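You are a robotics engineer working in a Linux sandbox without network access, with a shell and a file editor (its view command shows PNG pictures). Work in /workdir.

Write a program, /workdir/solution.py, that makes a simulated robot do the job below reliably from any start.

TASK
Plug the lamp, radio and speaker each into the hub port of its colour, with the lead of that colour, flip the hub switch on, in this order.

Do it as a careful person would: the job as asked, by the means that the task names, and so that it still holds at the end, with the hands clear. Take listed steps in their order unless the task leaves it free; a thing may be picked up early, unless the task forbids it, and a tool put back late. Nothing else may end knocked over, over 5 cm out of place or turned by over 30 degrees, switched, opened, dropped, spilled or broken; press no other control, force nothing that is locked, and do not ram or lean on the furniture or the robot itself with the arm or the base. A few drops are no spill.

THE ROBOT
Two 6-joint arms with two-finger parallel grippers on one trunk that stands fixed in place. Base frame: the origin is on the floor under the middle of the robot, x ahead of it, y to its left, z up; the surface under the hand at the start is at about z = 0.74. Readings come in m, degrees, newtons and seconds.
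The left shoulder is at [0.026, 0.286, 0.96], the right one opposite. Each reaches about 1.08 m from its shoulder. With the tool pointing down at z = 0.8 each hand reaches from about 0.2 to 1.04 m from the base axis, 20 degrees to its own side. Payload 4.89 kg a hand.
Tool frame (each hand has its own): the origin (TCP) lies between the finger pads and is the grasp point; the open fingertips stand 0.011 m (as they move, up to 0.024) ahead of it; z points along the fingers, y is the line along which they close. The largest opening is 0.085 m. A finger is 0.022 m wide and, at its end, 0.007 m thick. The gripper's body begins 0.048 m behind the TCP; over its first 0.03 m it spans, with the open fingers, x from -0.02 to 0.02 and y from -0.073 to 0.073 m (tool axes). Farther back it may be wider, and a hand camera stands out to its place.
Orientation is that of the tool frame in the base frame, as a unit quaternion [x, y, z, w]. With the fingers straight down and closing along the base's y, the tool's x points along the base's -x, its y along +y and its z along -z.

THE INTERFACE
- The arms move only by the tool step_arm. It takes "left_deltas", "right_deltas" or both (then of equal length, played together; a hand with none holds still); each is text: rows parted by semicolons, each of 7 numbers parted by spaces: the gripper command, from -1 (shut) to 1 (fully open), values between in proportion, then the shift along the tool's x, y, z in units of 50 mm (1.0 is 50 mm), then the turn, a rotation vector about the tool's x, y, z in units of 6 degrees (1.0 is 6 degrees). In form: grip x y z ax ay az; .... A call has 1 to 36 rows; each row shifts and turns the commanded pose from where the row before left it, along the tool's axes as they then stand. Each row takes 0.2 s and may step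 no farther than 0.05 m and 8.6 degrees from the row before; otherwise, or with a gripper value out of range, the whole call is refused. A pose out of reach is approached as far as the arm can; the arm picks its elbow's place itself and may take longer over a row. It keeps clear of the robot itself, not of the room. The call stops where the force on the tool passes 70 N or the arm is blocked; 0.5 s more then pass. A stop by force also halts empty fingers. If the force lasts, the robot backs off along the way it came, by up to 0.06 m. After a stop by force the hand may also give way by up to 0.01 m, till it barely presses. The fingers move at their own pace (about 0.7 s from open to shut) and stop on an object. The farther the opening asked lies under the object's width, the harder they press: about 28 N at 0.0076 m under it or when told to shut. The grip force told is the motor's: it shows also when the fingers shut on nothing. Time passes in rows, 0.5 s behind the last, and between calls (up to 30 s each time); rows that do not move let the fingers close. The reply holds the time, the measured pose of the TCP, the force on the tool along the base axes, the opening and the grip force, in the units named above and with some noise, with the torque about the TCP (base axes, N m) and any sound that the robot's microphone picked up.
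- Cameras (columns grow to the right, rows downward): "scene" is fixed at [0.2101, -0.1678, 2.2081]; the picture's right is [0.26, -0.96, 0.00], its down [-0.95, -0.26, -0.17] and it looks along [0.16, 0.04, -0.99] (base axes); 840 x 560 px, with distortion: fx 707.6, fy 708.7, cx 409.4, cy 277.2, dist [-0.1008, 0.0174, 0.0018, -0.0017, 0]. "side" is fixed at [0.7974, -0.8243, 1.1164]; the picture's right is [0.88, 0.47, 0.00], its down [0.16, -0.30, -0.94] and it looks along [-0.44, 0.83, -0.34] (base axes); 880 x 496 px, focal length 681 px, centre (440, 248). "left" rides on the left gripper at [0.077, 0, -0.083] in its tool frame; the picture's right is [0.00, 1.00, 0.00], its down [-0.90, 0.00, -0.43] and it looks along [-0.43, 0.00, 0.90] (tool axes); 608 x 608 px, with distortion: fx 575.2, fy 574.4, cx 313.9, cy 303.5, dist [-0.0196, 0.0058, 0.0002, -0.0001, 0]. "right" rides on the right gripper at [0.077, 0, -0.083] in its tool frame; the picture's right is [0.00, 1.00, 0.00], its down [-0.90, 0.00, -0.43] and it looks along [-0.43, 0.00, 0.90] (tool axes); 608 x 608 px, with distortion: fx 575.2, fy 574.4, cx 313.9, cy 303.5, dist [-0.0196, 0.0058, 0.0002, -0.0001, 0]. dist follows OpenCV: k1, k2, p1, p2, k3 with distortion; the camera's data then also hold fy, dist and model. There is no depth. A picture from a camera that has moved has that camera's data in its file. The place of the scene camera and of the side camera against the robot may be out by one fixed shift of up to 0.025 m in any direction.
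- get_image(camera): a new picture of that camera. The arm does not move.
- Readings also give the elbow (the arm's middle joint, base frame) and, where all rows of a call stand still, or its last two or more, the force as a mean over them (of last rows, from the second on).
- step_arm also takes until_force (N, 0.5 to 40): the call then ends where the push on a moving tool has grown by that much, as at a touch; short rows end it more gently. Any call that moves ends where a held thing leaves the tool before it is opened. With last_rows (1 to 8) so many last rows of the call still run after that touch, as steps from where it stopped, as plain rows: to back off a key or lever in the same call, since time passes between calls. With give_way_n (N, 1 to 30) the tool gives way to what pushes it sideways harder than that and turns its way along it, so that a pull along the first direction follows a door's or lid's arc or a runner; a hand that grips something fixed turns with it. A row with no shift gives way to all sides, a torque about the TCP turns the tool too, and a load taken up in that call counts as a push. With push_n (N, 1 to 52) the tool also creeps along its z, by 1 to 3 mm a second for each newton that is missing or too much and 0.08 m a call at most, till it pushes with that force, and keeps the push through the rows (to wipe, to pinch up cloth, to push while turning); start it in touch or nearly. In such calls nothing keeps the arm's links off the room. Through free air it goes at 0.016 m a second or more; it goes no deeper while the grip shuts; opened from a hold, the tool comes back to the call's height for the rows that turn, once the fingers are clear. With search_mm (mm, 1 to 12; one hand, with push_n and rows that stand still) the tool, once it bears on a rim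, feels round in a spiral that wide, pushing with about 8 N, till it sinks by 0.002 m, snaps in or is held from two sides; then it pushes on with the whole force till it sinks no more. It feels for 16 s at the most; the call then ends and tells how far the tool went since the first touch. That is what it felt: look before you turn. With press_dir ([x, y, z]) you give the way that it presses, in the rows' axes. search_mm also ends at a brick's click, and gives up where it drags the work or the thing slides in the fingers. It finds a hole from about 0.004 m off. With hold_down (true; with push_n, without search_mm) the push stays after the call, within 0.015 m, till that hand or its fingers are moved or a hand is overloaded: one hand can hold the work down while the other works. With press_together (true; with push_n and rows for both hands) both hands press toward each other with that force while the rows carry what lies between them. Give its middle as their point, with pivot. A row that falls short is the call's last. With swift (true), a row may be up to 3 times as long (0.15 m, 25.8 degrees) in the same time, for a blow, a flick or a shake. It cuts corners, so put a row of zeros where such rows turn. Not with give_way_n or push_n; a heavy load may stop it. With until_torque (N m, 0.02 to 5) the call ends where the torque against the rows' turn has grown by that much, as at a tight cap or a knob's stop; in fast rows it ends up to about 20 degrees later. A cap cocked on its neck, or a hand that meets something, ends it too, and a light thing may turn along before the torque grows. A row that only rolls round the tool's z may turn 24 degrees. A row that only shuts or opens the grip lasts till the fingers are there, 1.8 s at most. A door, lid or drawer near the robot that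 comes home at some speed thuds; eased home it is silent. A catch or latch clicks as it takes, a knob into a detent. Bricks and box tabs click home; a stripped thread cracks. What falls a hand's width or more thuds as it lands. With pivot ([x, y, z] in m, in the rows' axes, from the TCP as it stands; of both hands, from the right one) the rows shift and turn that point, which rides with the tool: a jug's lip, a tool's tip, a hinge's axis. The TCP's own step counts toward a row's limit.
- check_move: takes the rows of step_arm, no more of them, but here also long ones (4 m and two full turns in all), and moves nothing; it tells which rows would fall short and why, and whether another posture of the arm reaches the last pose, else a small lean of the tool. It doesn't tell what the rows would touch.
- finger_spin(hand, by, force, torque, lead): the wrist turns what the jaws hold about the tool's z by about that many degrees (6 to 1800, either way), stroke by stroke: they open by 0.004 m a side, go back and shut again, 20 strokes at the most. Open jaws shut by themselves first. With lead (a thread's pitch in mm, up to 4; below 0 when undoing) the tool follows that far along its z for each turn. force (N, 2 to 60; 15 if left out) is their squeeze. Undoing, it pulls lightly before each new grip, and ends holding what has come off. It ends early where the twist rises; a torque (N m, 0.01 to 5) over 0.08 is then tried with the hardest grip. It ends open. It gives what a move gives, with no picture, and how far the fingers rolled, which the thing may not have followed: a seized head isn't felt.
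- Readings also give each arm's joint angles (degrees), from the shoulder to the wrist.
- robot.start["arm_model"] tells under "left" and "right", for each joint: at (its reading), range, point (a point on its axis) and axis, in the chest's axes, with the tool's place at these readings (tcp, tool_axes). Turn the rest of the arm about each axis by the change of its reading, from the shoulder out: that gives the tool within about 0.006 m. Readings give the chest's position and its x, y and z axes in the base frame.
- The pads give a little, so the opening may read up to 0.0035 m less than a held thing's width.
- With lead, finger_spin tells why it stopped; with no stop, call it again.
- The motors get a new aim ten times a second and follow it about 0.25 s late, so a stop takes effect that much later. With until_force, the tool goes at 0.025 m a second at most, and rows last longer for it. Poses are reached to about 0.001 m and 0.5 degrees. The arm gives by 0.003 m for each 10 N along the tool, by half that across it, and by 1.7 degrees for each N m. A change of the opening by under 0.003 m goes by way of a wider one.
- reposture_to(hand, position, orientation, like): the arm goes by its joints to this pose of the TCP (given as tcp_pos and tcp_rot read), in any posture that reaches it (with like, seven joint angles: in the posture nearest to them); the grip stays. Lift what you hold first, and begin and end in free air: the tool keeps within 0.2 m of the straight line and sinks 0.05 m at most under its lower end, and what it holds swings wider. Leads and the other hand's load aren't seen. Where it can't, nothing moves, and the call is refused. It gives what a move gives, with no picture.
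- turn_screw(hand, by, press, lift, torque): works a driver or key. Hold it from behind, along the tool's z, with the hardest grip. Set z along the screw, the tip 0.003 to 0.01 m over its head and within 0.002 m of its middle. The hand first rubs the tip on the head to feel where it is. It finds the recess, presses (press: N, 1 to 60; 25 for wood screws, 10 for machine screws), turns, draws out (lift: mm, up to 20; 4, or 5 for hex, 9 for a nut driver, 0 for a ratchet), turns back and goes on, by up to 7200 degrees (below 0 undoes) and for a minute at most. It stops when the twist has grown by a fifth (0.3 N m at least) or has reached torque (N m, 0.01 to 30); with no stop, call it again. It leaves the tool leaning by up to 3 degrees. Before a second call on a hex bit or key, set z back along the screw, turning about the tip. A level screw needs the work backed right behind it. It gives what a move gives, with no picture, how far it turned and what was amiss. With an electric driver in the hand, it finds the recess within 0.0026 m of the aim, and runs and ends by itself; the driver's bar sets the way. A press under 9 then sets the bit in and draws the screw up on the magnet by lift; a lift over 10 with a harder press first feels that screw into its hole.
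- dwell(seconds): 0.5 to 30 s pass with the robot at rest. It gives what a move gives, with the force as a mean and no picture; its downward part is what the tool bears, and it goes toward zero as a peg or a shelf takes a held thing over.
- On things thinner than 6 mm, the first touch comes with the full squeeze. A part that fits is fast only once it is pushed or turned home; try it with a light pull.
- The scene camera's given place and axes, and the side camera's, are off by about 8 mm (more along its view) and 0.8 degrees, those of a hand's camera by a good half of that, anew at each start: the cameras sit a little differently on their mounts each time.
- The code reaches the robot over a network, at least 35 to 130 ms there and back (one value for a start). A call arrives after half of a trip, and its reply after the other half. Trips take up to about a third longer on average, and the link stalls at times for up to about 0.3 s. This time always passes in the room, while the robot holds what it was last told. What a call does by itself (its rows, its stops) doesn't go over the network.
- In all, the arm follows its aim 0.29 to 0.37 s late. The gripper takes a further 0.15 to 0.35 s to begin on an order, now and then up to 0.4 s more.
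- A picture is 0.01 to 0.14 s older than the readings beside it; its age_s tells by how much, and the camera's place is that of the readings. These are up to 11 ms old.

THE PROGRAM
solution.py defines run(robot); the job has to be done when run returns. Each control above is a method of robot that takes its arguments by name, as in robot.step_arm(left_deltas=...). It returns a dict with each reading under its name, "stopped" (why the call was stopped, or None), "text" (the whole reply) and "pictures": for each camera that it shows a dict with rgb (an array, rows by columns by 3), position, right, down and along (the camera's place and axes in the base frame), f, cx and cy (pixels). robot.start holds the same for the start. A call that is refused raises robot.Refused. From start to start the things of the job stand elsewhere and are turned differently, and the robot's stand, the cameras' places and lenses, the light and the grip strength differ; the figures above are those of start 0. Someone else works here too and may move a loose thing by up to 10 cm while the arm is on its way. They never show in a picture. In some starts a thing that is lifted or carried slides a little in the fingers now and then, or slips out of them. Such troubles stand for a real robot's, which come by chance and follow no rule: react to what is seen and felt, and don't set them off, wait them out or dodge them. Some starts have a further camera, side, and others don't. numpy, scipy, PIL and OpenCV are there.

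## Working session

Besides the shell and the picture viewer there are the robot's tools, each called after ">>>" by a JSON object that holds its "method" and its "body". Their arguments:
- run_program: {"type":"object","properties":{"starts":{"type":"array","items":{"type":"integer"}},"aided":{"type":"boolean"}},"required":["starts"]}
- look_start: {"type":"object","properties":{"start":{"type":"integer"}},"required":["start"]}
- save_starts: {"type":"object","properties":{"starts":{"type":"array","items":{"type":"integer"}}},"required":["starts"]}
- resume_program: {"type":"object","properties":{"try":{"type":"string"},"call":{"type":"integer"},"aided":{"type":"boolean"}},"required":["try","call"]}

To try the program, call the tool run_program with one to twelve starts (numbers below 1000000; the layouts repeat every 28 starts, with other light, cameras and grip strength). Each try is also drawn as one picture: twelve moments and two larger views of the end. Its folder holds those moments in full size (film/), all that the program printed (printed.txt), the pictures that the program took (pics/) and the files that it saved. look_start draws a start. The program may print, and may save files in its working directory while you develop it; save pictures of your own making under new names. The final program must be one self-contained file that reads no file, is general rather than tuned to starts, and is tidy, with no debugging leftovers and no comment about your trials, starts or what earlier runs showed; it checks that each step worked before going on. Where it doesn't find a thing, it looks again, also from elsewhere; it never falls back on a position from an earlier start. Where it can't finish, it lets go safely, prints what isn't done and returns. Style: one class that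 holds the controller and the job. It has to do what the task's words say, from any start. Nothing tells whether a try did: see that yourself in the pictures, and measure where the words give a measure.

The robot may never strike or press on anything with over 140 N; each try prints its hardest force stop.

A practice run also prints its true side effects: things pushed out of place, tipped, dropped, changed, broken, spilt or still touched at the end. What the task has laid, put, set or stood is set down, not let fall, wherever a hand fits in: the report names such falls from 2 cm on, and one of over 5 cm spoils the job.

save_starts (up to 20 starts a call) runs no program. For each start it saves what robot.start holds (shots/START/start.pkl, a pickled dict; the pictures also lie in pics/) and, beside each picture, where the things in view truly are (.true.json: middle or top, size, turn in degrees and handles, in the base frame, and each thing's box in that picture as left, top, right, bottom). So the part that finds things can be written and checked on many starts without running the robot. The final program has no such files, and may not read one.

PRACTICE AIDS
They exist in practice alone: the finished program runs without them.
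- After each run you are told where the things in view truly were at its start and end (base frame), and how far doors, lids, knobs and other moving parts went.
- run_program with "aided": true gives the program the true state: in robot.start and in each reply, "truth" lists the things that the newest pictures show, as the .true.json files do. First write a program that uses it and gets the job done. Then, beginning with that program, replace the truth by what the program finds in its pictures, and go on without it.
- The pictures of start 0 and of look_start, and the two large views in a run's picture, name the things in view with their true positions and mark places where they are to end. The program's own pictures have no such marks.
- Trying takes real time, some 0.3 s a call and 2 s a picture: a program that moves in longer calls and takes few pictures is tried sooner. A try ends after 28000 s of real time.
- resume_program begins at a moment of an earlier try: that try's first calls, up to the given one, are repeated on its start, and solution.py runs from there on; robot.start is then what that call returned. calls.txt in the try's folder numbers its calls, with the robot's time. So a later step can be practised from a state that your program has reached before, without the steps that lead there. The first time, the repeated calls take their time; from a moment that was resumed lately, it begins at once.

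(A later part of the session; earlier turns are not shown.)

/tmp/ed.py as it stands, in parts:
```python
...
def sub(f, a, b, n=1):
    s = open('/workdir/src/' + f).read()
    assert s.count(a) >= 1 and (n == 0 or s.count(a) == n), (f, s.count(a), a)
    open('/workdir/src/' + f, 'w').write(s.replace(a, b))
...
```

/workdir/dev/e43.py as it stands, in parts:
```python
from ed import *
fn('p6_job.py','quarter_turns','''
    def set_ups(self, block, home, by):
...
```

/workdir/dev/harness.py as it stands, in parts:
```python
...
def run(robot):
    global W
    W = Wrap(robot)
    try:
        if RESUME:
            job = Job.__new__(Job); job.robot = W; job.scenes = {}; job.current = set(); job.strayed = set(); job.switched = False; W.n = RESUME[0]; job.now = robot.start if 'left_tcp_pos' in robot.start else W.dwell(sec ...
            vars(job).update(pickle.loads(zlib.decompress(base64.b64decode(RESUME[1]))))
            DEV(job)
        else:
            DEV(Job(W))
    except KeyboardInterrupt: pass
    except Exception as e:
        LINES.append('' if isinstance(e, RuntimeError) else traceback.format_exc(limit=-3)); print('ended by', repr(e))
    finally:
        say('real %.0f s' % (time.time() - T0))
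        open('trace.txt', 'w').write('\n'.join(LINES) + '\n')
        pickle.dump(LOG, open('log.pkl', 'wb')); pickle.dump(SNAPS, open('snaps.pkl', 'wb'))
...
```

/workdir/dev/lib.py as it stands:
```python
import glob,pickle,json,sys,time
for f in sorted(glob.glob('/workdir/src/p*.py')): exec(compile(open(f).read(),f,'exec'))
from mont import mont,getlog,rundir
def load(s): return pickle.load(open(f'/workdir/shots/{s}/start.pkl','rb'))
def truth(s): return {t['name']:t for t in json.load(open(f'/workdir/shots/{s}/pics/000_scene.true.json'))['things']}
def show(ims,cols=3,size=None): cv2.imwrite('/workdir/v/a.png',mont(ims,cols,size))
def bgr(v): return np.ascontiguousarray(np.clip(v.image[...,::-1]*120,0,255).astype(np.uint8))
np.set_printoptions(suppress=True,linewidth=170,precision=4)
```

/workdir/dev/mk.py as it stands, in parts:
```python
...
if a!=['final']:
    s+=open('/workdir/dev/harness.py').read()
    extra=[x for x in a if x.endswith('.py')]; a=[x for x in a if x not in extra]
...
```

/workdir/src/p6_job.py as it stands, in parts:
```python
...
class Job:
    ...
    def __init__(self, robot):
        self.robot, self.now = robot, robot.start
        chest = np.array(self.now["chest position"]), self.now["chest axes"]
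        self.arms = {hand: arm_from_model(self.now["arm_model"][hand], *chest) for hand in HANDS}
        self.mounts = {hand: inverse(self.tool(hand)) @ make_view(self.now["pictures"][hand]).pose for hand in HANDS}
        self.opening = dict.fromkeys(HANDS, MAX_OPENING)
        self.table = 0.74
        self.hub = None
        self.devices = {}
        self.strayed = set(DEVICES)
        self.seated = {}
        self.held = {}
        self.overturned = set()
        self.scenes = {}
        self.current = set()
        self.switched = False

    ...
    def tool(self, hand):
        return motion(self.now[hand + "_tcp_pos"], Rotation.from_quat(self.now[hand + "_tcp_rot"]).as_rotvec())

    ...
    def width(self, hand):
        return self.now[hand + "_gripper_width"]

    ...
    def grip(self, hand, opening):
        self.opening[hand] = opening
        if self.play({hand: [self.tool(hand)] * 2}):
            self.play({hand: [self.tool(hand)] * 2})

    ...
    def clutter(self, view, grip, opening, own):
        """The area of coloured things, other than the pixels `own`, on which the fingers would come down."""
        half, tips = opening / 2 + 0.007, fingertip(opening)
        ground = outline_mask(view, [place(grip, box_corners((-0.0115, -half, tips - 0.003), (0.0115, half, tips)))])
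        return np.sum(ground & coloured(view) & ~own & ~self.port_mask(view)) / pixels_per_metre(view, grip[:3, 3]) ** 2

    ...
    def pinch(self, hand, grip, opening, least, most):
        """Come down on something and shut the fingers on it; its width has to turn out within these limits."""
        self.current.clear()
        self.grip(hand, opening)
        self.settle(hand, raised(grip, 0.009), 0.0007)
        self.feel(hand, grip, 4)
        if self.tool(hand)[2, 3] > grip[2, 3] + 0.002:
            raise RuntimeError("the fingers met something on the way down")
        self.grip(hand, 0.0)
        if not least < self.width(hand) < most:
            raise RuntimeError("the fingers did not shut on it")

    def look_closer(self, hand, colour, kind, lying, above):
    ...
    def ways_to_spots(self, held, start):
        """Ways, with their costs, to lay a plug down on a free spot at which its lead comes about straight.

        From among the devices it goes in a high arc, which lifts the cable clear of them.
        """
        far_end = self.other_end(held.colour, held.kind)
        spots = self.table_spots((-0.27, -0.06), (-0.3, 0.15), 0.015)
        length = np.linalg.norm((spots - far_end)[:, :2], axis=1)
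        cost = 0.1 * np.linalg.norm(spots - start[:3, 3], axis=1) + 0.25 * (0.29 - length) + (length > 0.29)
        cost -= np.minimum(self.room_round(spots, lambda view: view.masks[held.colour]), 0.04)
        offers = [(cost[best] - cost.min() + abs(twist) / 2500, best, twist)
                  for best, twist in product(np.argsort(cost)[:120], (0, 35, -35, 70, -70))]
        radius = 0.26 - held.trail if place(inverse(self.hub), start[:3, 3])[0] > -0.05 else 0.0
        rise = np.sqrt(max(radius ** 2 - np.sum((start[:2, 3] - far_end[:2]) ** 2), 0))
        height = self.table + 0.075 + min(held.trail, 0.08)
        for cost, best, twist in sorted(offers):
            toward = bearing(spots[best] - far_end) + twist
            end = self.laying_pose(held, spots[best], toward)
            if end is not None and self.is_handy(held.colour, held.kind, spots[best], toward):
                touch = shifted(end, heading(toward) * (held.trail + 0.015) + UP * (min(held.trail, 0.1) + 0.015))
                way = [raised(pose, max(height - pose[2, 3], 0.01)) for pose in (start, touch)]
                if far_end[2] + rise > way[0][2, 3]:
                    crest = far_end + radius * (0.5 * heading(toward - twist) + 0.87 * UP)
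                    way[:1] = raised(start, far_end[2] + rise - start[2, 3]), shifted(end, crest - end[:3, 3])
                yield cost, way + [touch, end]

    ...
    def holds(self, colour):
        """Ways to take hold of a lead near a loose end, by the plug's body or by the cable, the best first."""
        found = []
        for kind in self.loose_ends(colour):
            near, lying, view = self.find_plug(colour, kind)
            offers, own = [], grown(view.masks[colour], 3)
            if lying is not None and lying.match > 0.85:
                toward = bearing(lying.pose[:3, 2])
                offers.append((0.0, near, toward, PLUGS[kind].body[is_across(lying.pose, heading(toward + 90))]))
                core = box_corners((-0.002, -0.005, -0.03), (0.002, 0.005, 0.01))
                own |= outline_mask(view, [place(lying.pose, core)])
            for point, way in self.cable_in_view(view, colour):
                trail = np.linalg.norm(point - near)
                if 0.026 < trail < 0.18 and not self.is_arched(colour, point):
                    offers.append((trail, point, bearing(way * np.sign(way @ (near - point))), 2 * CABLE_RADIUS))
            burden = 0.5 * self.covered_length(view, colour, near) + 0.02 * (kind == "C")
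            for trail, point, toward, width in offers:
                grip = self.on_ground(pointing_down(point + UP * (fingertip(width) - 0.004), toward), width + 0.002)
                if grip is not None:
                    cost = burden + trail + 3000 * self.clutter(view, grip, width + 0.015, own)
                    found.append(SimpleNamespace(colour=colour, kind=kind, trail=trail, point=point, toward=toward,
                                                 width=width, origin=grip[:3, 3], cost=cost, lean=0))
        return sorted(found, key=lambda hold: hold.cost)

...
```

>>> {"method": "run_program", "body": {"starts": [1,6,25,26,7], "aided": true}}

```text
start 1: the program ran to its end; ended at 260 s after 147 calls; force stops 0; side effects: none; picture: runs/035_start1/film.png
truly, at the start (base frame, m): short red lead middle [0.496, -0.051, 0.742]; red lead usb-a plug middle [0.535, 0.14, 0.744], turned 168.0 degrees; red lead usb-c plug middle [0.458, -0.239, 0.743], turned -11.0 degrees; short yellow lead middle [0.573, -0.129, 0.742]; yellow lead usb-a plug middle [0.565, 0.067, 0.744], turned -177.0 degrees; yellow lead usb-c plug middle [0.582, -0.321, 0.743], turned 3.0 degrees; short blue lead middle [0.459, -0.115, 0.742]; blue lead usb-a plug middle [0.474, 0.08, 0.744], turned 176.0 degrees; blue lead usb-c plug middle [0.444, -0.306, 0.743], turned -3.0 degrees; hub switch middle [0.645, -0.11, 0.772], turned to -12.0 degrees (shut -12.0, open 12.0); blue speaker middle [0.666, -0.292, 0.769], turned -67.0 degrees; green cell middle [0.603, -0.46, 0.761], turned 90.0 degrees; green cell middle [0.558, -0.46, 0.761], turned 90.0 degrees; green cell middle [0.648, -0.46, 0.761], turned -90.0 degrees; green cell middle [0.513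, -0.46, 0.761], turned -90.0 degrees; red lamp middle [0.712, 0.015, 0.77], turned -106.0 degrees
truly, at the end (base frame, m): short red lead middle [0.693, 0.015, 0.786]; red lead usb-a plug middle [0.645, 0.01, 0.777], turned -91.0 degrees; red lead usb-c plug middle [0.716, -0.014, 0.808], turned 167.0 degrees; short yellow lead middle [0.573, -0.129, 0.742]; yellow lead usb-a plug middle [0.565, 0.067, 0.744], turned -177.0 degrees; yellow lead usb-c plug middle [0.582, -0.321, 0.743], turned 3.0 degrees; short blue lead middle [0.459, -0.115, 0.742]; blue lead usb-a plug middle [0.474, 0.08, 0.744], turned 176.0 degrees; blue lead usb-c plug middle [0.444, -0.306, 0.743], turned -3.0 degrees; hub switch middle [0.645, -0.11, 0.772], turned to -12.0 degrees (shut -12.0, open 12.0); green cell middle [0.513, -0.46, 0.761], turned -90.0 degrees; green cell middle [0.558, -0.46, 0.761], turned 90.0 degrees; green cell middle [0.603, -0.46, 0.761], turned 90.0 degrees; cell rest middle [0.58, -0.46, 0.75], turned -90.0 degrees; green cell middle [0.648, -0.46, 0.761], turned -90.0 degrees; battery case middle [0.545, -0.67, 0.751], turned -90.0 degrees
truly, parts that move: hub switch turns from -12 (shut) to 12 (open) degrees: -12 at the start, -12 to -12 on the way, -12 at the end

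start 6: the program ran to its end; ended at 490 s after 266 calls; force stops 0; side effects: none; picture: runs/035_start6/film.png
truly, at the start (base frame, m): short red lead middle [0.644, -0.065, 0.742]; red lead usb-a plug middle [0.641, 0.131, 0.744], turned -179.0 degrees; red lead usb-c plug middle [0.647, -0.257, 0.743], turned 1.0 degrees; short yellow lead middle [0.616, 0.056, 0.743]; yellow lead usb-a plug middle [0.562, 0.245, 0.744], turned -165.0 degrees; yellow lead usb-c plug middle [0.675, -0.126, 0.743], turned 18.0 degrees; short blue lead middle [0.549, -0.074, 0.742]; blue lead usb-a plug middle [0.495, 0.114, 0.744], turned -164.0 degrees; blue lead usb-c plug middle [0.601, -0.259, 0.743], turned 16.0 degrees; hub switch middle [0.695, -0.01, 0.772], turned to -12.0 degrees (shut -12.0, open 12.0); red lamp middle [0.762, 0.177, 0.77], turned -113.0 degrees; green cell middle [0.563, -0.36, 0.761], turned -90.0 degrees; green cell middle [0.608, -0.36, 0.761], turned 90.0 degrees; green cell middle [0.653, -0.36, 0.761], turned 90.0 degrees; cell rest middle [0.63, -0.36, 0.75], turned -90.0 degrees; green cell middle [0.698, -0.36, 0.761], turned -90.0 degrees
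truly, at the end (base frame, m): short red lead middle [0.711, 0.179, 0.779]; red lead usb-a plug middle [0.695, 0.109, 0.778], turned -91.0 degrees; red lead usb-c plug middle [0.768, 0.181, 0.808], turned -67.0 degrees; short yellow lead middle [0.626, -0.07, 0.744]; yellow lead usb-a plug middle [0.59, 0.119, 0.744], turned -164.0 degrees; yellow lead usb-c plug middle [0.62, -0.253, 0.745], turned -17.0 degrees; short blue lead middle [0.549, -0.074, 0.742]; blue lead usb-a plug middle [0.495, 0.114, 0.744], turned -164.0 degrees; blue lead usb-c plug middle [0.601, -0.259, 0.743], turned 16.0 degrees; hub switch middle [0.695, -0.01, 0.772], turned to -12.0 degrees (shut -12.0, open 12.0); green cell middle [0.563, -0.36, 0.761], turned -90.0 degrees; green cell middle [0.608, -0.36, 0.761], turned 90.0 degrees; battery case middle [0.595, -0.57, 0.751], turned -90.0 degrees; cell rest middle [0.63, -0.36, 0.75], turned -90.0 degrees; green cell middle [0.653, -0.36, 0.761], turned 90.0 degrees; green cell middle [0.698, -0.36, 0.761], turned -90.0 degrees
truly, parts that move: hub switch turns from -12 (shut) to 12 (open) degrees: -12 at the start, -12 to -12 on the way, -12 at the end
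red USB-C plug: a move was stopped: stopped in row 4 (right hand): the force on the tool changed by as much as was asked; the commanded pose now lies on the row's line, as far along as the tool got
  while laying the plug down: a move was stopped: stopped in row 2 (right hand): the force on the tool changed by as much as was asked; the commanded pose now lies on the row's line, as far along as the tool got
red USB-C plug: the fingers met something on the way down
red USB-C plug: the fingers met something on the way down
red USB-C plug: the fingers met something on the way down
red USB-C plug: the fingers met something on the way down
red USB-C plug: the fingers met something on the way down
red USB-C plug: the fingers met something on the way down
red USB-C plug: the plug is not seen in the fingers

start 25: the program ran to its end; ended at 148 s after 75 calls; force stops 0; side effects: none; picture: runs/035_start25/film.png
truly, at the start (base frame, m): short red lead middle [0.682, -0.038, 0.742]; red lead usb-a plug middle [0.664, 0.157, 0.744], turned -175.0 degrees; red lead usb-c plug middle [0.7, -0.229, 0.743], turned 5.0 degrees; short yellow lead middle [0.749, 0.007, 0.742]; yellow lead usb-a plug middle [0.76, 0.202, 0.744], turned 177.0 degrees; yellow lead usb-c plug middle [0.738, -0.185, 0.743], turned -3.0 degrees; short blue lead middle [0.622, 0.042, 0.742]; blue lead usb-a plug middle [0.643, 0.237, 0.744], turned 174.0 degrees; blue lead usb-c plug middle [0.602, -0.149, 0.743], turned -6.0 degrees; hub switch middle [0.795, 0.04, 0.772], turned to -12.0 degrees (shut -12.0, open 12.0); green cell middle [0.663, -0.31, 0.761], turned -90.0 degrees; green cell middle [0.708, -0.31, 0.761], turned 90.0 degrees; green cell middle [0.753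, -0.31, 0.761], turned 90.0 degrees; cell rest middle [0.73, -0.31, 0.75], turned -90.0 degrees; green cell middle [0.798, -0.31, 0.761], turned -90.0 degrees; blue speaker middle [0.852, -0.137, 0.769], turned -91.0 degrees
truly, at the end (base frame, m): short red lead middle [0.682, -0.038, 0.742]; red lead usb-a plug middle [0.664, 0.157, 0.744], turned -175.0 degrees; red lead usb-c plug middle [0.7, -0.229, 0.743], turned 5.0 degrees; short yellow lead middle [0.749, 0.007, 0.742]; yellow lead usb-a plug middle [0.76, 0.202, 0.744], turned 177.0 degrees; yellow lead usb-c plug middle [0.738, -0.185, 0.743], turned -3.0 degrees; short blue lead middle [0.622, 0.042, 0.742]; blue lead usb-a plug middle [0.643, 0.237, 0.744], turned 174.0 degrees; blue lead usb-c plug middle [0.602, -0.149, 0.743], turned -6.0 degrees; hub switch middle [0.795, 0.04, 0.772], turned to -12.0 degrees (shut -12.0, open 12.0); green cell middle [0.663, -0.31, 0.761], turned -90.0 degrees; battery case middle [0.695, -0.52, 0.751], turned -90.0 degrees; green cell middle [0.708, -0.31, 0.761], turned 90.0 degrees
truly, parts that move: hub switch turns from -12 (shut) to 12 (open) degrees: -12 at the start, -12 to -12 on the way, -12 at the end

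start 26: the program ran to its end; ended at 110 s after 57 calls; force stops 0; side effects: none; picture: runs/035_start26/film.png
truly, at the start (base frame, m): short red lead middle [0.667, -0.042, 0.742]; red lead usb-a plug middle [0.641, 0.152, 0.744], turned -172.0 degrees; red lead usb-c plug middle [0.693, -0.233, 0.743], turned 8.0 degrees; short yellow lead middle [0.622, 0.054, 0.742]; yellow lead usb-a plug middle [0.607, 0.249, 0.744], turned -176.0 degrees; yellow lead usb-c plug middle [0.637, -0.138, 0.743], turned 4.0 degrees; short blue lead middle [0.512, 0.039, 0.742]; blue lead usb-a plug middle [0.497, 0.234, 0.744], turned -176.0 degrees; blue lead usb-c plug middle [0.526, -0.153, 0.743], turned 4.0 degrees; hub switch middle [0.695, 0.04, 0.772], turned to -12.0 degrees (shut -12.0, open 12.0); green cell middle [0.653, -0.31, 0.761], turned 90.0 degrees; green cell middle [0.608, -0.31, 0.761], turned 90.0 degrees; green cell middle [0.698, -0.31, 0.761], turned -90.0 degrees; cell rest middle [0.63, -0.31, 0.75], turned -90.0 degrees; green cell middle [0.563, -0.31, 0.761], turned -90.0 degrees; red lamp middle [0.759, 0.2, 0.77], turned -117.0 degrees
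truly, at the end (base frame, m): short red lead middle [0.667, -0.042, 0.742]; red lead usb-a plug middle [0.641, 0.152, 0.744], turned -172.0 degrees; red lead usb-c plug middle [0.693, -0.233, 0.743], turned 8.0 degrees; short yellow lead middle [0.622, 0.054, 0.742]; yellow lead usb-a plug middle [0.607, 0.249, 0.744], turned -176.0 degrees; yellow lead usb-c plug middle [0.637, -0.138, 0.743], turned 4.0 degrees; short blue lead middle [0.512, 0.039, 0.742]; blue lead usb-a plug middle [0.497, 0.234, 0.744], turned -176.0 degrees; blue lead usb-c plug middle [0.526, -0.153, 0.743], turned 4.0 degrees; hub switch middle [0.695, 0.04, 0.772], turned to -12.0 degrees (shut -12.0, open 12.0); green cell middle [0.563, -0.31, 0.761], turned -90.0 degrees; battery case middle [0.595, -0.52, 0.751], turned -90.0 degrees; green cell middle [0.608, -0.31, 0.761], turned 90.0 degrees; cell rest middle [0.63, -0.31, 0.75], turned -90.0 degrees; green cell middle [0.653, -0.31, 0.761], turned 90.0 degrees; orange case lid middle [0.72, -0.52, 0.748], turned -90.0 degrees
truly, parts that move: hub switch turns from -12 (shut) to 12 (open) degrees: -12 at the start, -12 to -12 on the way, -12 at the end

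start 7: the program ran to its end; ended at 286 s after 154 calls; force stops 0; side effects: none; picture: runs/035_start7/film.png
truly, at the start (base frame, m): short red lead middle [0.577, -0.08, 0.742]; red lead usb-a plug middle [0.585, 0.115, 0.744], turned 177.0 degrees; red lead usb-c plug middle [0.569, -0.272, 0.743], turned -2.0 degrees; short yellow lead middle [0.581, 0.052, 0.742]; yellow lead usb-a plug middle [0.552, 0.245, 0.744], turned -171.0 degrees; yellow lead usb-c plug middle [0.61, -0.138, 0.743], turned 9.0 degrees; short blue lead middle [0.456, -0.073, 0.742]; blue lead usb-a plug middle [0.399, 0.114, 0.744], turned -163.0 degrees; blue lead usb-c plug middle [0.512, -0.257, 0.743], turned 17.0 degrees; hub switch middle [0.645, -0.01, 0.772], turned to -12.0 degrees (shut -12.0, open 12.0); green cell middle [0.513, -0.36, 0.761], turned -90.0 degrees; green cell middle [0.558, -0.36, 0.761], turned 90.0 degrees; red lamp middle [0.714, 0.171, 0.77], turned -118.0 degrees; green cell middle [0.603, -0.36, 0.761], turned 90.0 degrees; cell rest middle [0.58, -0.36, 0.75], turned -90.0 degrees; green cell middle [0.648, -0.36, 0.761], turned -90.0 degrees
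truly, at the end (base frame, m): short red lead middle [0.67, 0.156, 0.787]; red lead usb-a plug middle [0.645, 0.11, 0.777], turned -90.0 degrees; red lead usb-c plug middle [0.719, 0.169, 0.808], turned -110.0 degrees; short yellow lead middle [0.579, 0.05, 0.742]; yellow lead usb-a plug middle [0.552, 0.244, 0.744], turned -171.0 degrees; yellow lead usb-c plug middle [0.61, -0.139, 0.743], turned 11.0 degrees; short blue lead middle [0.456, -0.073, 0.742]; blue lead usb-a plug middle [0.399, 0.114, 0.744], turned -163.0 degrees; blue lead usb-c plug middle [0.512, -0.257, 0.743], turned 17.0 degrees; hub switch middle [0.645, -0.01, 0.772], turned to -12.0 degrees (shut -12.0, open 12.0); green cell middle [0.513, -0.36, 0.761], turned -90.0 degrees; green cell middle [0.558, -0.36, 0.761], turned 90.0 degrees; battery case middle [0.545, -0.57, 0.751], turned -90.0 degrees; green cell middle [0.603, -0.36, 0.761], turned 90.0 degrees; cell rest middle [0.58, -0.36, 0.75], turned -90.0 degrees; green cell middle [0.648, -0.36, 0.761], turned -90.0 degrees
truly, parts that move: hub switch turns from -12 (shut) to 12 (open) degrees: -12 at the start, -12 to -12 on the way, -12 at the end
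```

```bash
cd /workdir && for s in 1 6 7 25 26; do echo "== $s"; grep -E "keep_upright|top |stand_up|tip_up|X " runs/035_start$s/trace.txt | cut -c1-140; done; grep -n "" runs/035_start6/trace.txt | sed -n 30,110p | cut -c1-150
```

```text
== 1
119 208.6 p31  keep_upright red
121 210.1 p32   top 1.01
121 210.1 p32   stand_up red [0.715, 0.014, 0.8]
133 226.2 p38    tip_up [[0.727, 0.05, 0.765] [0.239, 0.971, 0.0] [-0.239, -0.971, 0.0] [0.0511 0.0490]] [0.715, 0.014, 0.8]
141 247.5 p38    = tip_up [0.715, -0.011, 0.765]
144 254.4 p39   = stand_up [0.715, -0.011, 0.765]
== 6
 74 133.6 p21   X set_down a move was stopped: stopped in row 4 (right hand): the force on the tool changed by as much as was asked; the com
 76 136.8 p21  X set_down a move was stopped: stopped in row 2 (right hand): the force on the tool changed by as much as was asked; the comm
 99 187.3 p27  X pick the fingers met something on the way down
114 214.5 p30  X relay the fingers met something on the way down
126 235.1 p32 X relay the fingers met something on the way down
139 259.1 p35  X relay the fingers met something on the way down
152 282.8 p38  X relay the fingers met something on the way down
163 302.8 p40 X relay the fingers met something on the way down
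184 337.2 p45   X measure_held the plug is not seen in the fingers
239 439.4 p57  keep_upright red
241 441.0 p58   top 0.98
241 441.0 p58   stand_up red [0.765, 0.175, 0.8]
253 458.6 p64    tip_up [[0.783, 0.216, 0.765] [0.386, 0.923, 0.0] [-0.386, -0.923, 0.0] [0.0511 0.0489]] [0.765, 0.175, 0.8]
261 480.6 p64    = tip_up [0.765, 0.18, 0.765]
263 484.6 p65   = stand_up [0.765, 0.18, 0.765]
== 7
127 237.3 p33  keep_upright red
129 239.1 p34   top 0.87
129 239.1 p34   stand_up red [0.717, 0.17, 0.8]
141 256.1 p40    tip_up [[0.735, 0.201, 0.765] [0.325, 0.946, 0.0] [-0.325, -0.946, 0.0] [0.0512 0.0483]] [0.717, 0.17, 0.8]
149 277.8 p40    = tip_up [0.715, 0.17, 0.765]
151 281.6 p41   = stand_up [0.715, 0.17, 0.765]
== 25
 36  63.5 p16  stand_up yellow [0.822, -0.032, 0.765]
 37  63.5 p17   tip_up [[0.83, -0.039, 0.765] [-0.0, -0.0, -1.0] [-0.119, -0.993, 0.0] [0.0586 0.0445]] [0.822, -0.032, 0.765]
 45  84.5 p17   = tip_up [0.556, -0.031, 0.765]
 56 102.9 p22   tip_up [[0.544, -0.03, 0.765] [-0.978, 0.207, 0.0] [-0.207, -0.978, 0.0] [0.0583 0.0475]] [0.822, -0.032, 0.765]
 64 125.6 p22   = tip_up [0.836, -0.039, 0.765]
 67 133.2 p23  = stand_up [0.836, -0.039, 0.765]
== 26
 35  59.5 p16  stand_up yellow [0.641, -0.049, 0.765]
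 37  61.0 p17   tip_up [[0.641, -0.04, 0.765] [-0.999, -0.034, 0.0] [-0.034, 0.999, 0.0] [0.0432 0.0575]] [0.641, -0.049, 0.765]
 46  87.3 p17   = tip_up [0.754, -0.01, 0.765]
 49  94.1 p18  = stand_up [0.754, -0.01, 0.765]
30: 61 103.8 p19   = plug_in_view [C <651.0 -126.1 742.7 z-80/-0.1 x-167> 0.7397 0.9932]
31: 61 103.8 p19  = find_plug [[0.65, -0.118, 0.743] [C <651.0 -126.1 742.7 z-80/-0.1 x-167> 0.7397 0.9932] view]
32: 63 108.3 p20  = plug_in_view [C <652.6 -124.9 742.7 z-79/-0.4 x-6> 0.7397 0.9861]
33: 63 108.3 p20  = clear_grip None
34: 63 108.3 p20  relay red
35: 63 108.3 p20    = plug_in_view [C <651.0 -126.1 742.7 z-80/-0.1 x-167> 0.7397 0.9932]
36: 63 108.3 p20   = find_plug [[0.65, -0.118, 0.743] [C <651.0 -126.1 742.7 z-80/-0.1 x-167> 0.7397 0.9932] view]
37: 65 113.0 p21   = centred <638.0 -42.8 764.6 z0/-90.0 x-76>
38: 72 121.2 p21   shut right 2.4 31.9 <638.9 -43.1 765.1 z97/-89.7 x-76>
39: 72 121.2 p21   lay C 0.076 0.451 [-0.054 -0.16 ]
40: 72 121.2 p21   set_down right
41: 74 133.6 p21    ! 4  4 (right hand): the force on the tool changed by as much as was asked; the commanded pose now lies on the row's line, as far 
42: 74 133.6 p21   X set_down a move was stopped: stopped in row 4 (right hand): the force on the tool changed by as much as was asked; the commanded 
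43: 74 133.6 p21 recover
44: 74 133.6 p21  lay C 0.076 0.451 [-0.054 -0.16 ]
45: 74 133.6 p21  set_down right
46: 76 136.8 p21   ! 4  2 (right hand): the force on the tool changed by as much as was asked; the commanded pose now lies on the row's line, as far a
47: 76 136.8 p21  X set_down a move was stopped: stopped in row 2 (right hand): the force on the tool changed by as much as was asked; the commanded p
48: 77 142.9 p21  ! 3  26 (right hand): the force on the tool changed by as much as was asked; the commanded pose now lies on the row's line, as far a
49: 80 148.9 p21 attempt red C
50: 80 148.9 p21  find_device red
51: 82 151.8 p22   = plug_in_view [C <622.9 -203.0 742.6 z-70/-0.2 x-131> 0.7397 0.9723]
52: 82 151.8 p22  = find_plug [[0.62, -0.196, 0.743] [C <622.9 -203.0 742.6 z-70/-0.2 x-131> 0.7397 0.9723] view]
53: 84 156.6 p23  = plug_in_view [C <623.5 -200.7 742.6 z-68/0.3 x-163> 0.7397 0.9725]
54: 84 156.6 p23  = clear_grip [<628.0 -212.1 764.6 z0/-90.0 x-68> 0.0080]
55: 86 159.3 p24  lies dip 44 roll -0 true 46
56: 86 159.3 p24  smooth_down right C <622.8 -199.7 746.6 z-68/-44.1 x-69>
57: 89 169.7 p24 attempt red C
58: 89 169.7 p24  find_device red
59: 91 171.9 p25   = plug_in_view [C <624.6 -210.1 742.7 z-68/-0.1 x-103> 0.7397 0.9909]
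60: 91 171.9 p25  = find_plug [[0.622, -0.203, 0.743] [C <624.6 -210.1 742.7 z-68/-0.1 x-103> 0.7397 0.9909] view]
61: 93 177.2 p26  = plug_in_view [C <626.0 -208.8 742.6 z-67/0.6 x135> 0.7397 0.9970]
62: 93 177.2 p26  = clear_grip [<630.7 -220.1 764.6 z0/-90.0 x-67> 0.0080]
63: 95 179.8 p27  lies dip 0 roll -0 true 15
64: 95 179.8 p27  pick right red C <625.8 -208.8 742.7 z-68/-0.0 x-151>
65: 99 187.3 p27   ! 4  2 (right hand): the force on the tool changed by as much as was asked; the commanded pose now lies on the row's line, as far a
66: 99 187.3 p27  X pick the fingers met something on the way down
67: 99 187.3 p27 recover
68:102 194.1 p27 attempt red C
69:102 194.1 p27  find_device red
70:104 196.9 p28   = plug_in_view [C <624.9 -210.7 742.7 z-70/-0.2 x9> 0.7397 0.9875]
71:104 196.9 p28  = find_plug [[0.622, -0.203, 0.743] [C <624.9 -210.7 742.7 z-70/-0.2 x9> 0.7397 0.9875] view]
72:106 201.8 p29  = plug_in_view [C <626.2 -208.7 742.6 z-68/-0.3 x-75> 0.7397 0.9709]
73:106 201.8 p29  = clear_grip None
74:106 201.8 p29  relay red
75:106 201.8 p29    = plug_in_view [C <624.9 -210.7 742.7 z-70/-0.2 x9> 0.7397 0.9875]
76:106 201.8 p29   = find_plug [[0.622, -0.203, 0.743] [C <624.9 -210.7 742.7 z-70/-0.2 x9> 0.7397 0.9875] view]
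77:108 207.1 p30   = centred <592.6 -148.1 764.6 z0/-90.0 x-114>
78:113 213.1 p30   unsettled right [0.2 1.3 0.7] 0.5 [-1.  1.  0.]
79:114 214.5 p30   ! 4  2 (right hand): the force on the tool changed by as much as was asked; the commanded pose now lies on the row's line, as far a
80:114 214.5 p30  X relay the fingers met something on the way down
81:114 214.5 p30 recover
82:117 220.2 p30 relay red
83:119 223.0 p31   = plug_in_view [C <628.0 -213.2 742.7 z-71/-0.1 x-99> 0.7397 0.9910]
84:119 223.0 p31  = find_plug [[0.626, -0.206, 0.743] [C <628.0 -213.2 742.7 z-71/-0.1 x-99> 0.7397 0.9910] view]
85:121 229.1 p32  = centred <595.0 -154.3 764.6 z0/-90.0 x-104>
86:126 235.1 p32  ! 4  2 (right hand): the force on the tool changed by as much as was asked; the commanded pose now lies on the row's line, as far al
87:126 235.1 p32 X relay the fingers met something on the way down
88:126 235.1 p32 recover
89:129 241.1 p32 attempt red C
90:129 241.1 p32  find_device red
91:131 243.9 p33   = plug_in_view [C <632.1 -216.2 742.7 z-72/-0.1 x-20> 0.7397 0.9970]
92:131 243.9 p33  = find_plug [[0.63, -0.209, 0.743] [C <632.1 -216.2 742.7 z-72/-0.1 x-20> 0.7397 0.9970] view]
93:133 248.9 p34  = plug_in_view [C <633.1 -214.3 742.6 z-72/-0.3 x-148> 0.7397 0.9912]
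94:133 248.9 p34  = clear_grip None
95:133 248.9 p34  relay red
96:133 248.9 p34    = plug_in_view [C <632.1 -216.2 742.7 z-72/-0.1 x-20> 0.7397 0.9970]
97:133 248.9 p34   = find_plug [[0.63, -0.209, 0.743] [C <632.1 -216.2 742.7 z-72/-0.1 x-20> 0.7397 0.9970] view]
98:135 253.9 p35   = centred <598.8 -157.7 764.6 z0/-90.0 x-100>
99:139 259.1 p35   ! 4  2 (right hand): the force on the tool changed by as much as was asked; the commanded pose now lies on the row's line, as far a
100:139 259.1 p35  X relay the fingers met something on the way down
101:139 259.1 p35 recover
102:142 265.0 p35 attempt red C
103:142 265.0 p35  find_device red
104:144 267.9 p36   = plug_in_view [C <635.7 -217.5 742.7 z-74/-0.1 x-149> 0.7397 0.9997]
105:144 267.9 p36  = find_plug [[0.634, -0.21, 0.743] [C <635.7 -217.5 742.7 z-74/-0.1 x-149> 0.7397 0.9997] view]
106:146 272.9 p37  = plug_in_view [C <637.0 -216.8 742.6 z-73/-0.7 x-93> 0.7397 0.9787]
107:146 272.9 p37  = clear_grip None
108:146 272.9 p37  relay red
109:146 272.9 p37    = plug_in_view [C <635.7 -217.5 742.7 z-74/-0.1 x-149> 0.7397 0.9997]
110:146 272.9 p37   = find_plug [[0.634, -0.21, 0.743] [C <635.7 -217.5 742.7 z-74/-0.1 x-149> 0.7397 0.9997] view]
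```

```bash
cd /workdir && python3 dev/see.py 35_6:19,20,21,22,23,25,26,27,29,31,34,39 4 330; grep -E "stopped|until_force" runs/035_start6/calls.txt | sed -n 1,14p | cut -c1-220; grep -E "^ ?(74|76|77|99|114|126|139) .* ! " runs/035_start6/trace.txt | sed -E 's/the force on the tool.*got//' | cut -c1-150
```

```text
 74 133.6 p21    ! 4  4 (right hand):  [0.0, 2.0, -1.0]
 76 136.8 p21   ! 4  2 (right hand):  [1.0, 6.0, -1.0]
 77 142.9 p21  ! 3  26 (right hand):  [1.0, 2.0, 1.0]
 99 187.3 p27   ! 4  2 (right hand):  [0.0, 0.0, 2.0]
114 214.5 p30   ! 4  2 (right hand):  [-0.0, 1.0, 2.0]
126 235.1 p32  ! 4  2 (right hand):  [-0.0, -1.0, 2.0]
139 259.1 p35   ! 4  2 (right hand):  [-0.0, 2.0, 2.0]
```

View /workdir/v/a.png

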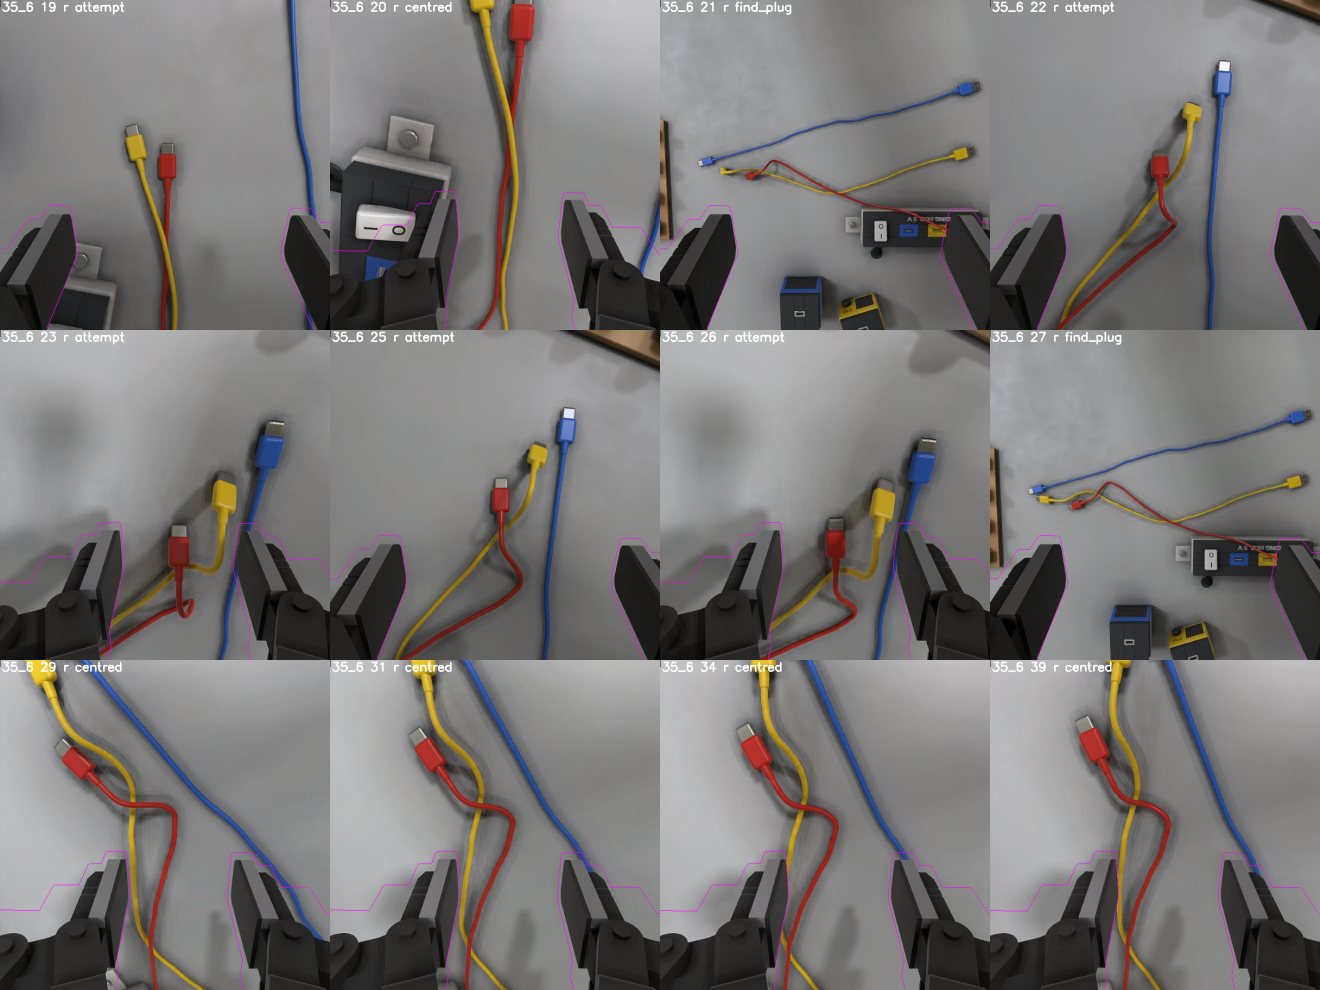

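```bash
cd /workdir/dev && cat > e44.py <<'EOF'
from ed import *
sub('p6_job.py','''        cost = 0.1 * np.linalg.norm(spots - start[:3, 3], axis=1) + 0.25 * (0.29 - length) + (length > 0.29)
''','''        most = min(0.29, 0.305 - held.trail)
        cost = 0.1 * np.linalg.norm(spots - start[:3, 3], axis=1) + 0.25 * (most - length) + (length > most)
''')
sub('p6_job.py','''        self.overturned = set()
''','''        self.overturned = set()
        self.missed = []
''')
sub('p6_job.py','''        if self.tool(hand)[2, 3] > grip[2, 3] + 0.002:
            raise RuntimeError("the fingers met something on the way down")
        self.grip(hand, 0.0)
        if not least < self.width(hand) < most:
            raise RuntimeError("the fingers did not shut on it")
''','''        is_down = self.tool(hand)[2, 3] < grip[2, 3] + 0.002
        if is_down:
            self.grip(hand, 0.0)
        if not (is_down and least < self.width(hand) < most):
            self.missed.append(grip[:3, 3])
            raise RuntimeError("the fingers did not shut on it" if is_down else "the fingers came down on something")
''')
sub('p6_job.py','''                    cost = burden + trail + 3000 * self.clutter(view, grip, width + 0.015, own)
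''','''                    misses = sum(np.linalg.norm(spot - grip[:3, 3]) < 0.015 for spot in self.missed)
                    cost = burden + trail + 3000 * self.clutter(view, grip, width + 0.015, own) + 0.07 * misses
''')
s=open('harness.py').read().replace("job.switched = False;","job.switched = False; job.missed = [];"); open('harness.py','w').write(s)
EOF
python3 e44.py; cd .. && python3 dev/mk.py && python3 dev/lint.py
```

```text
unused []
lines 2040 long []
```

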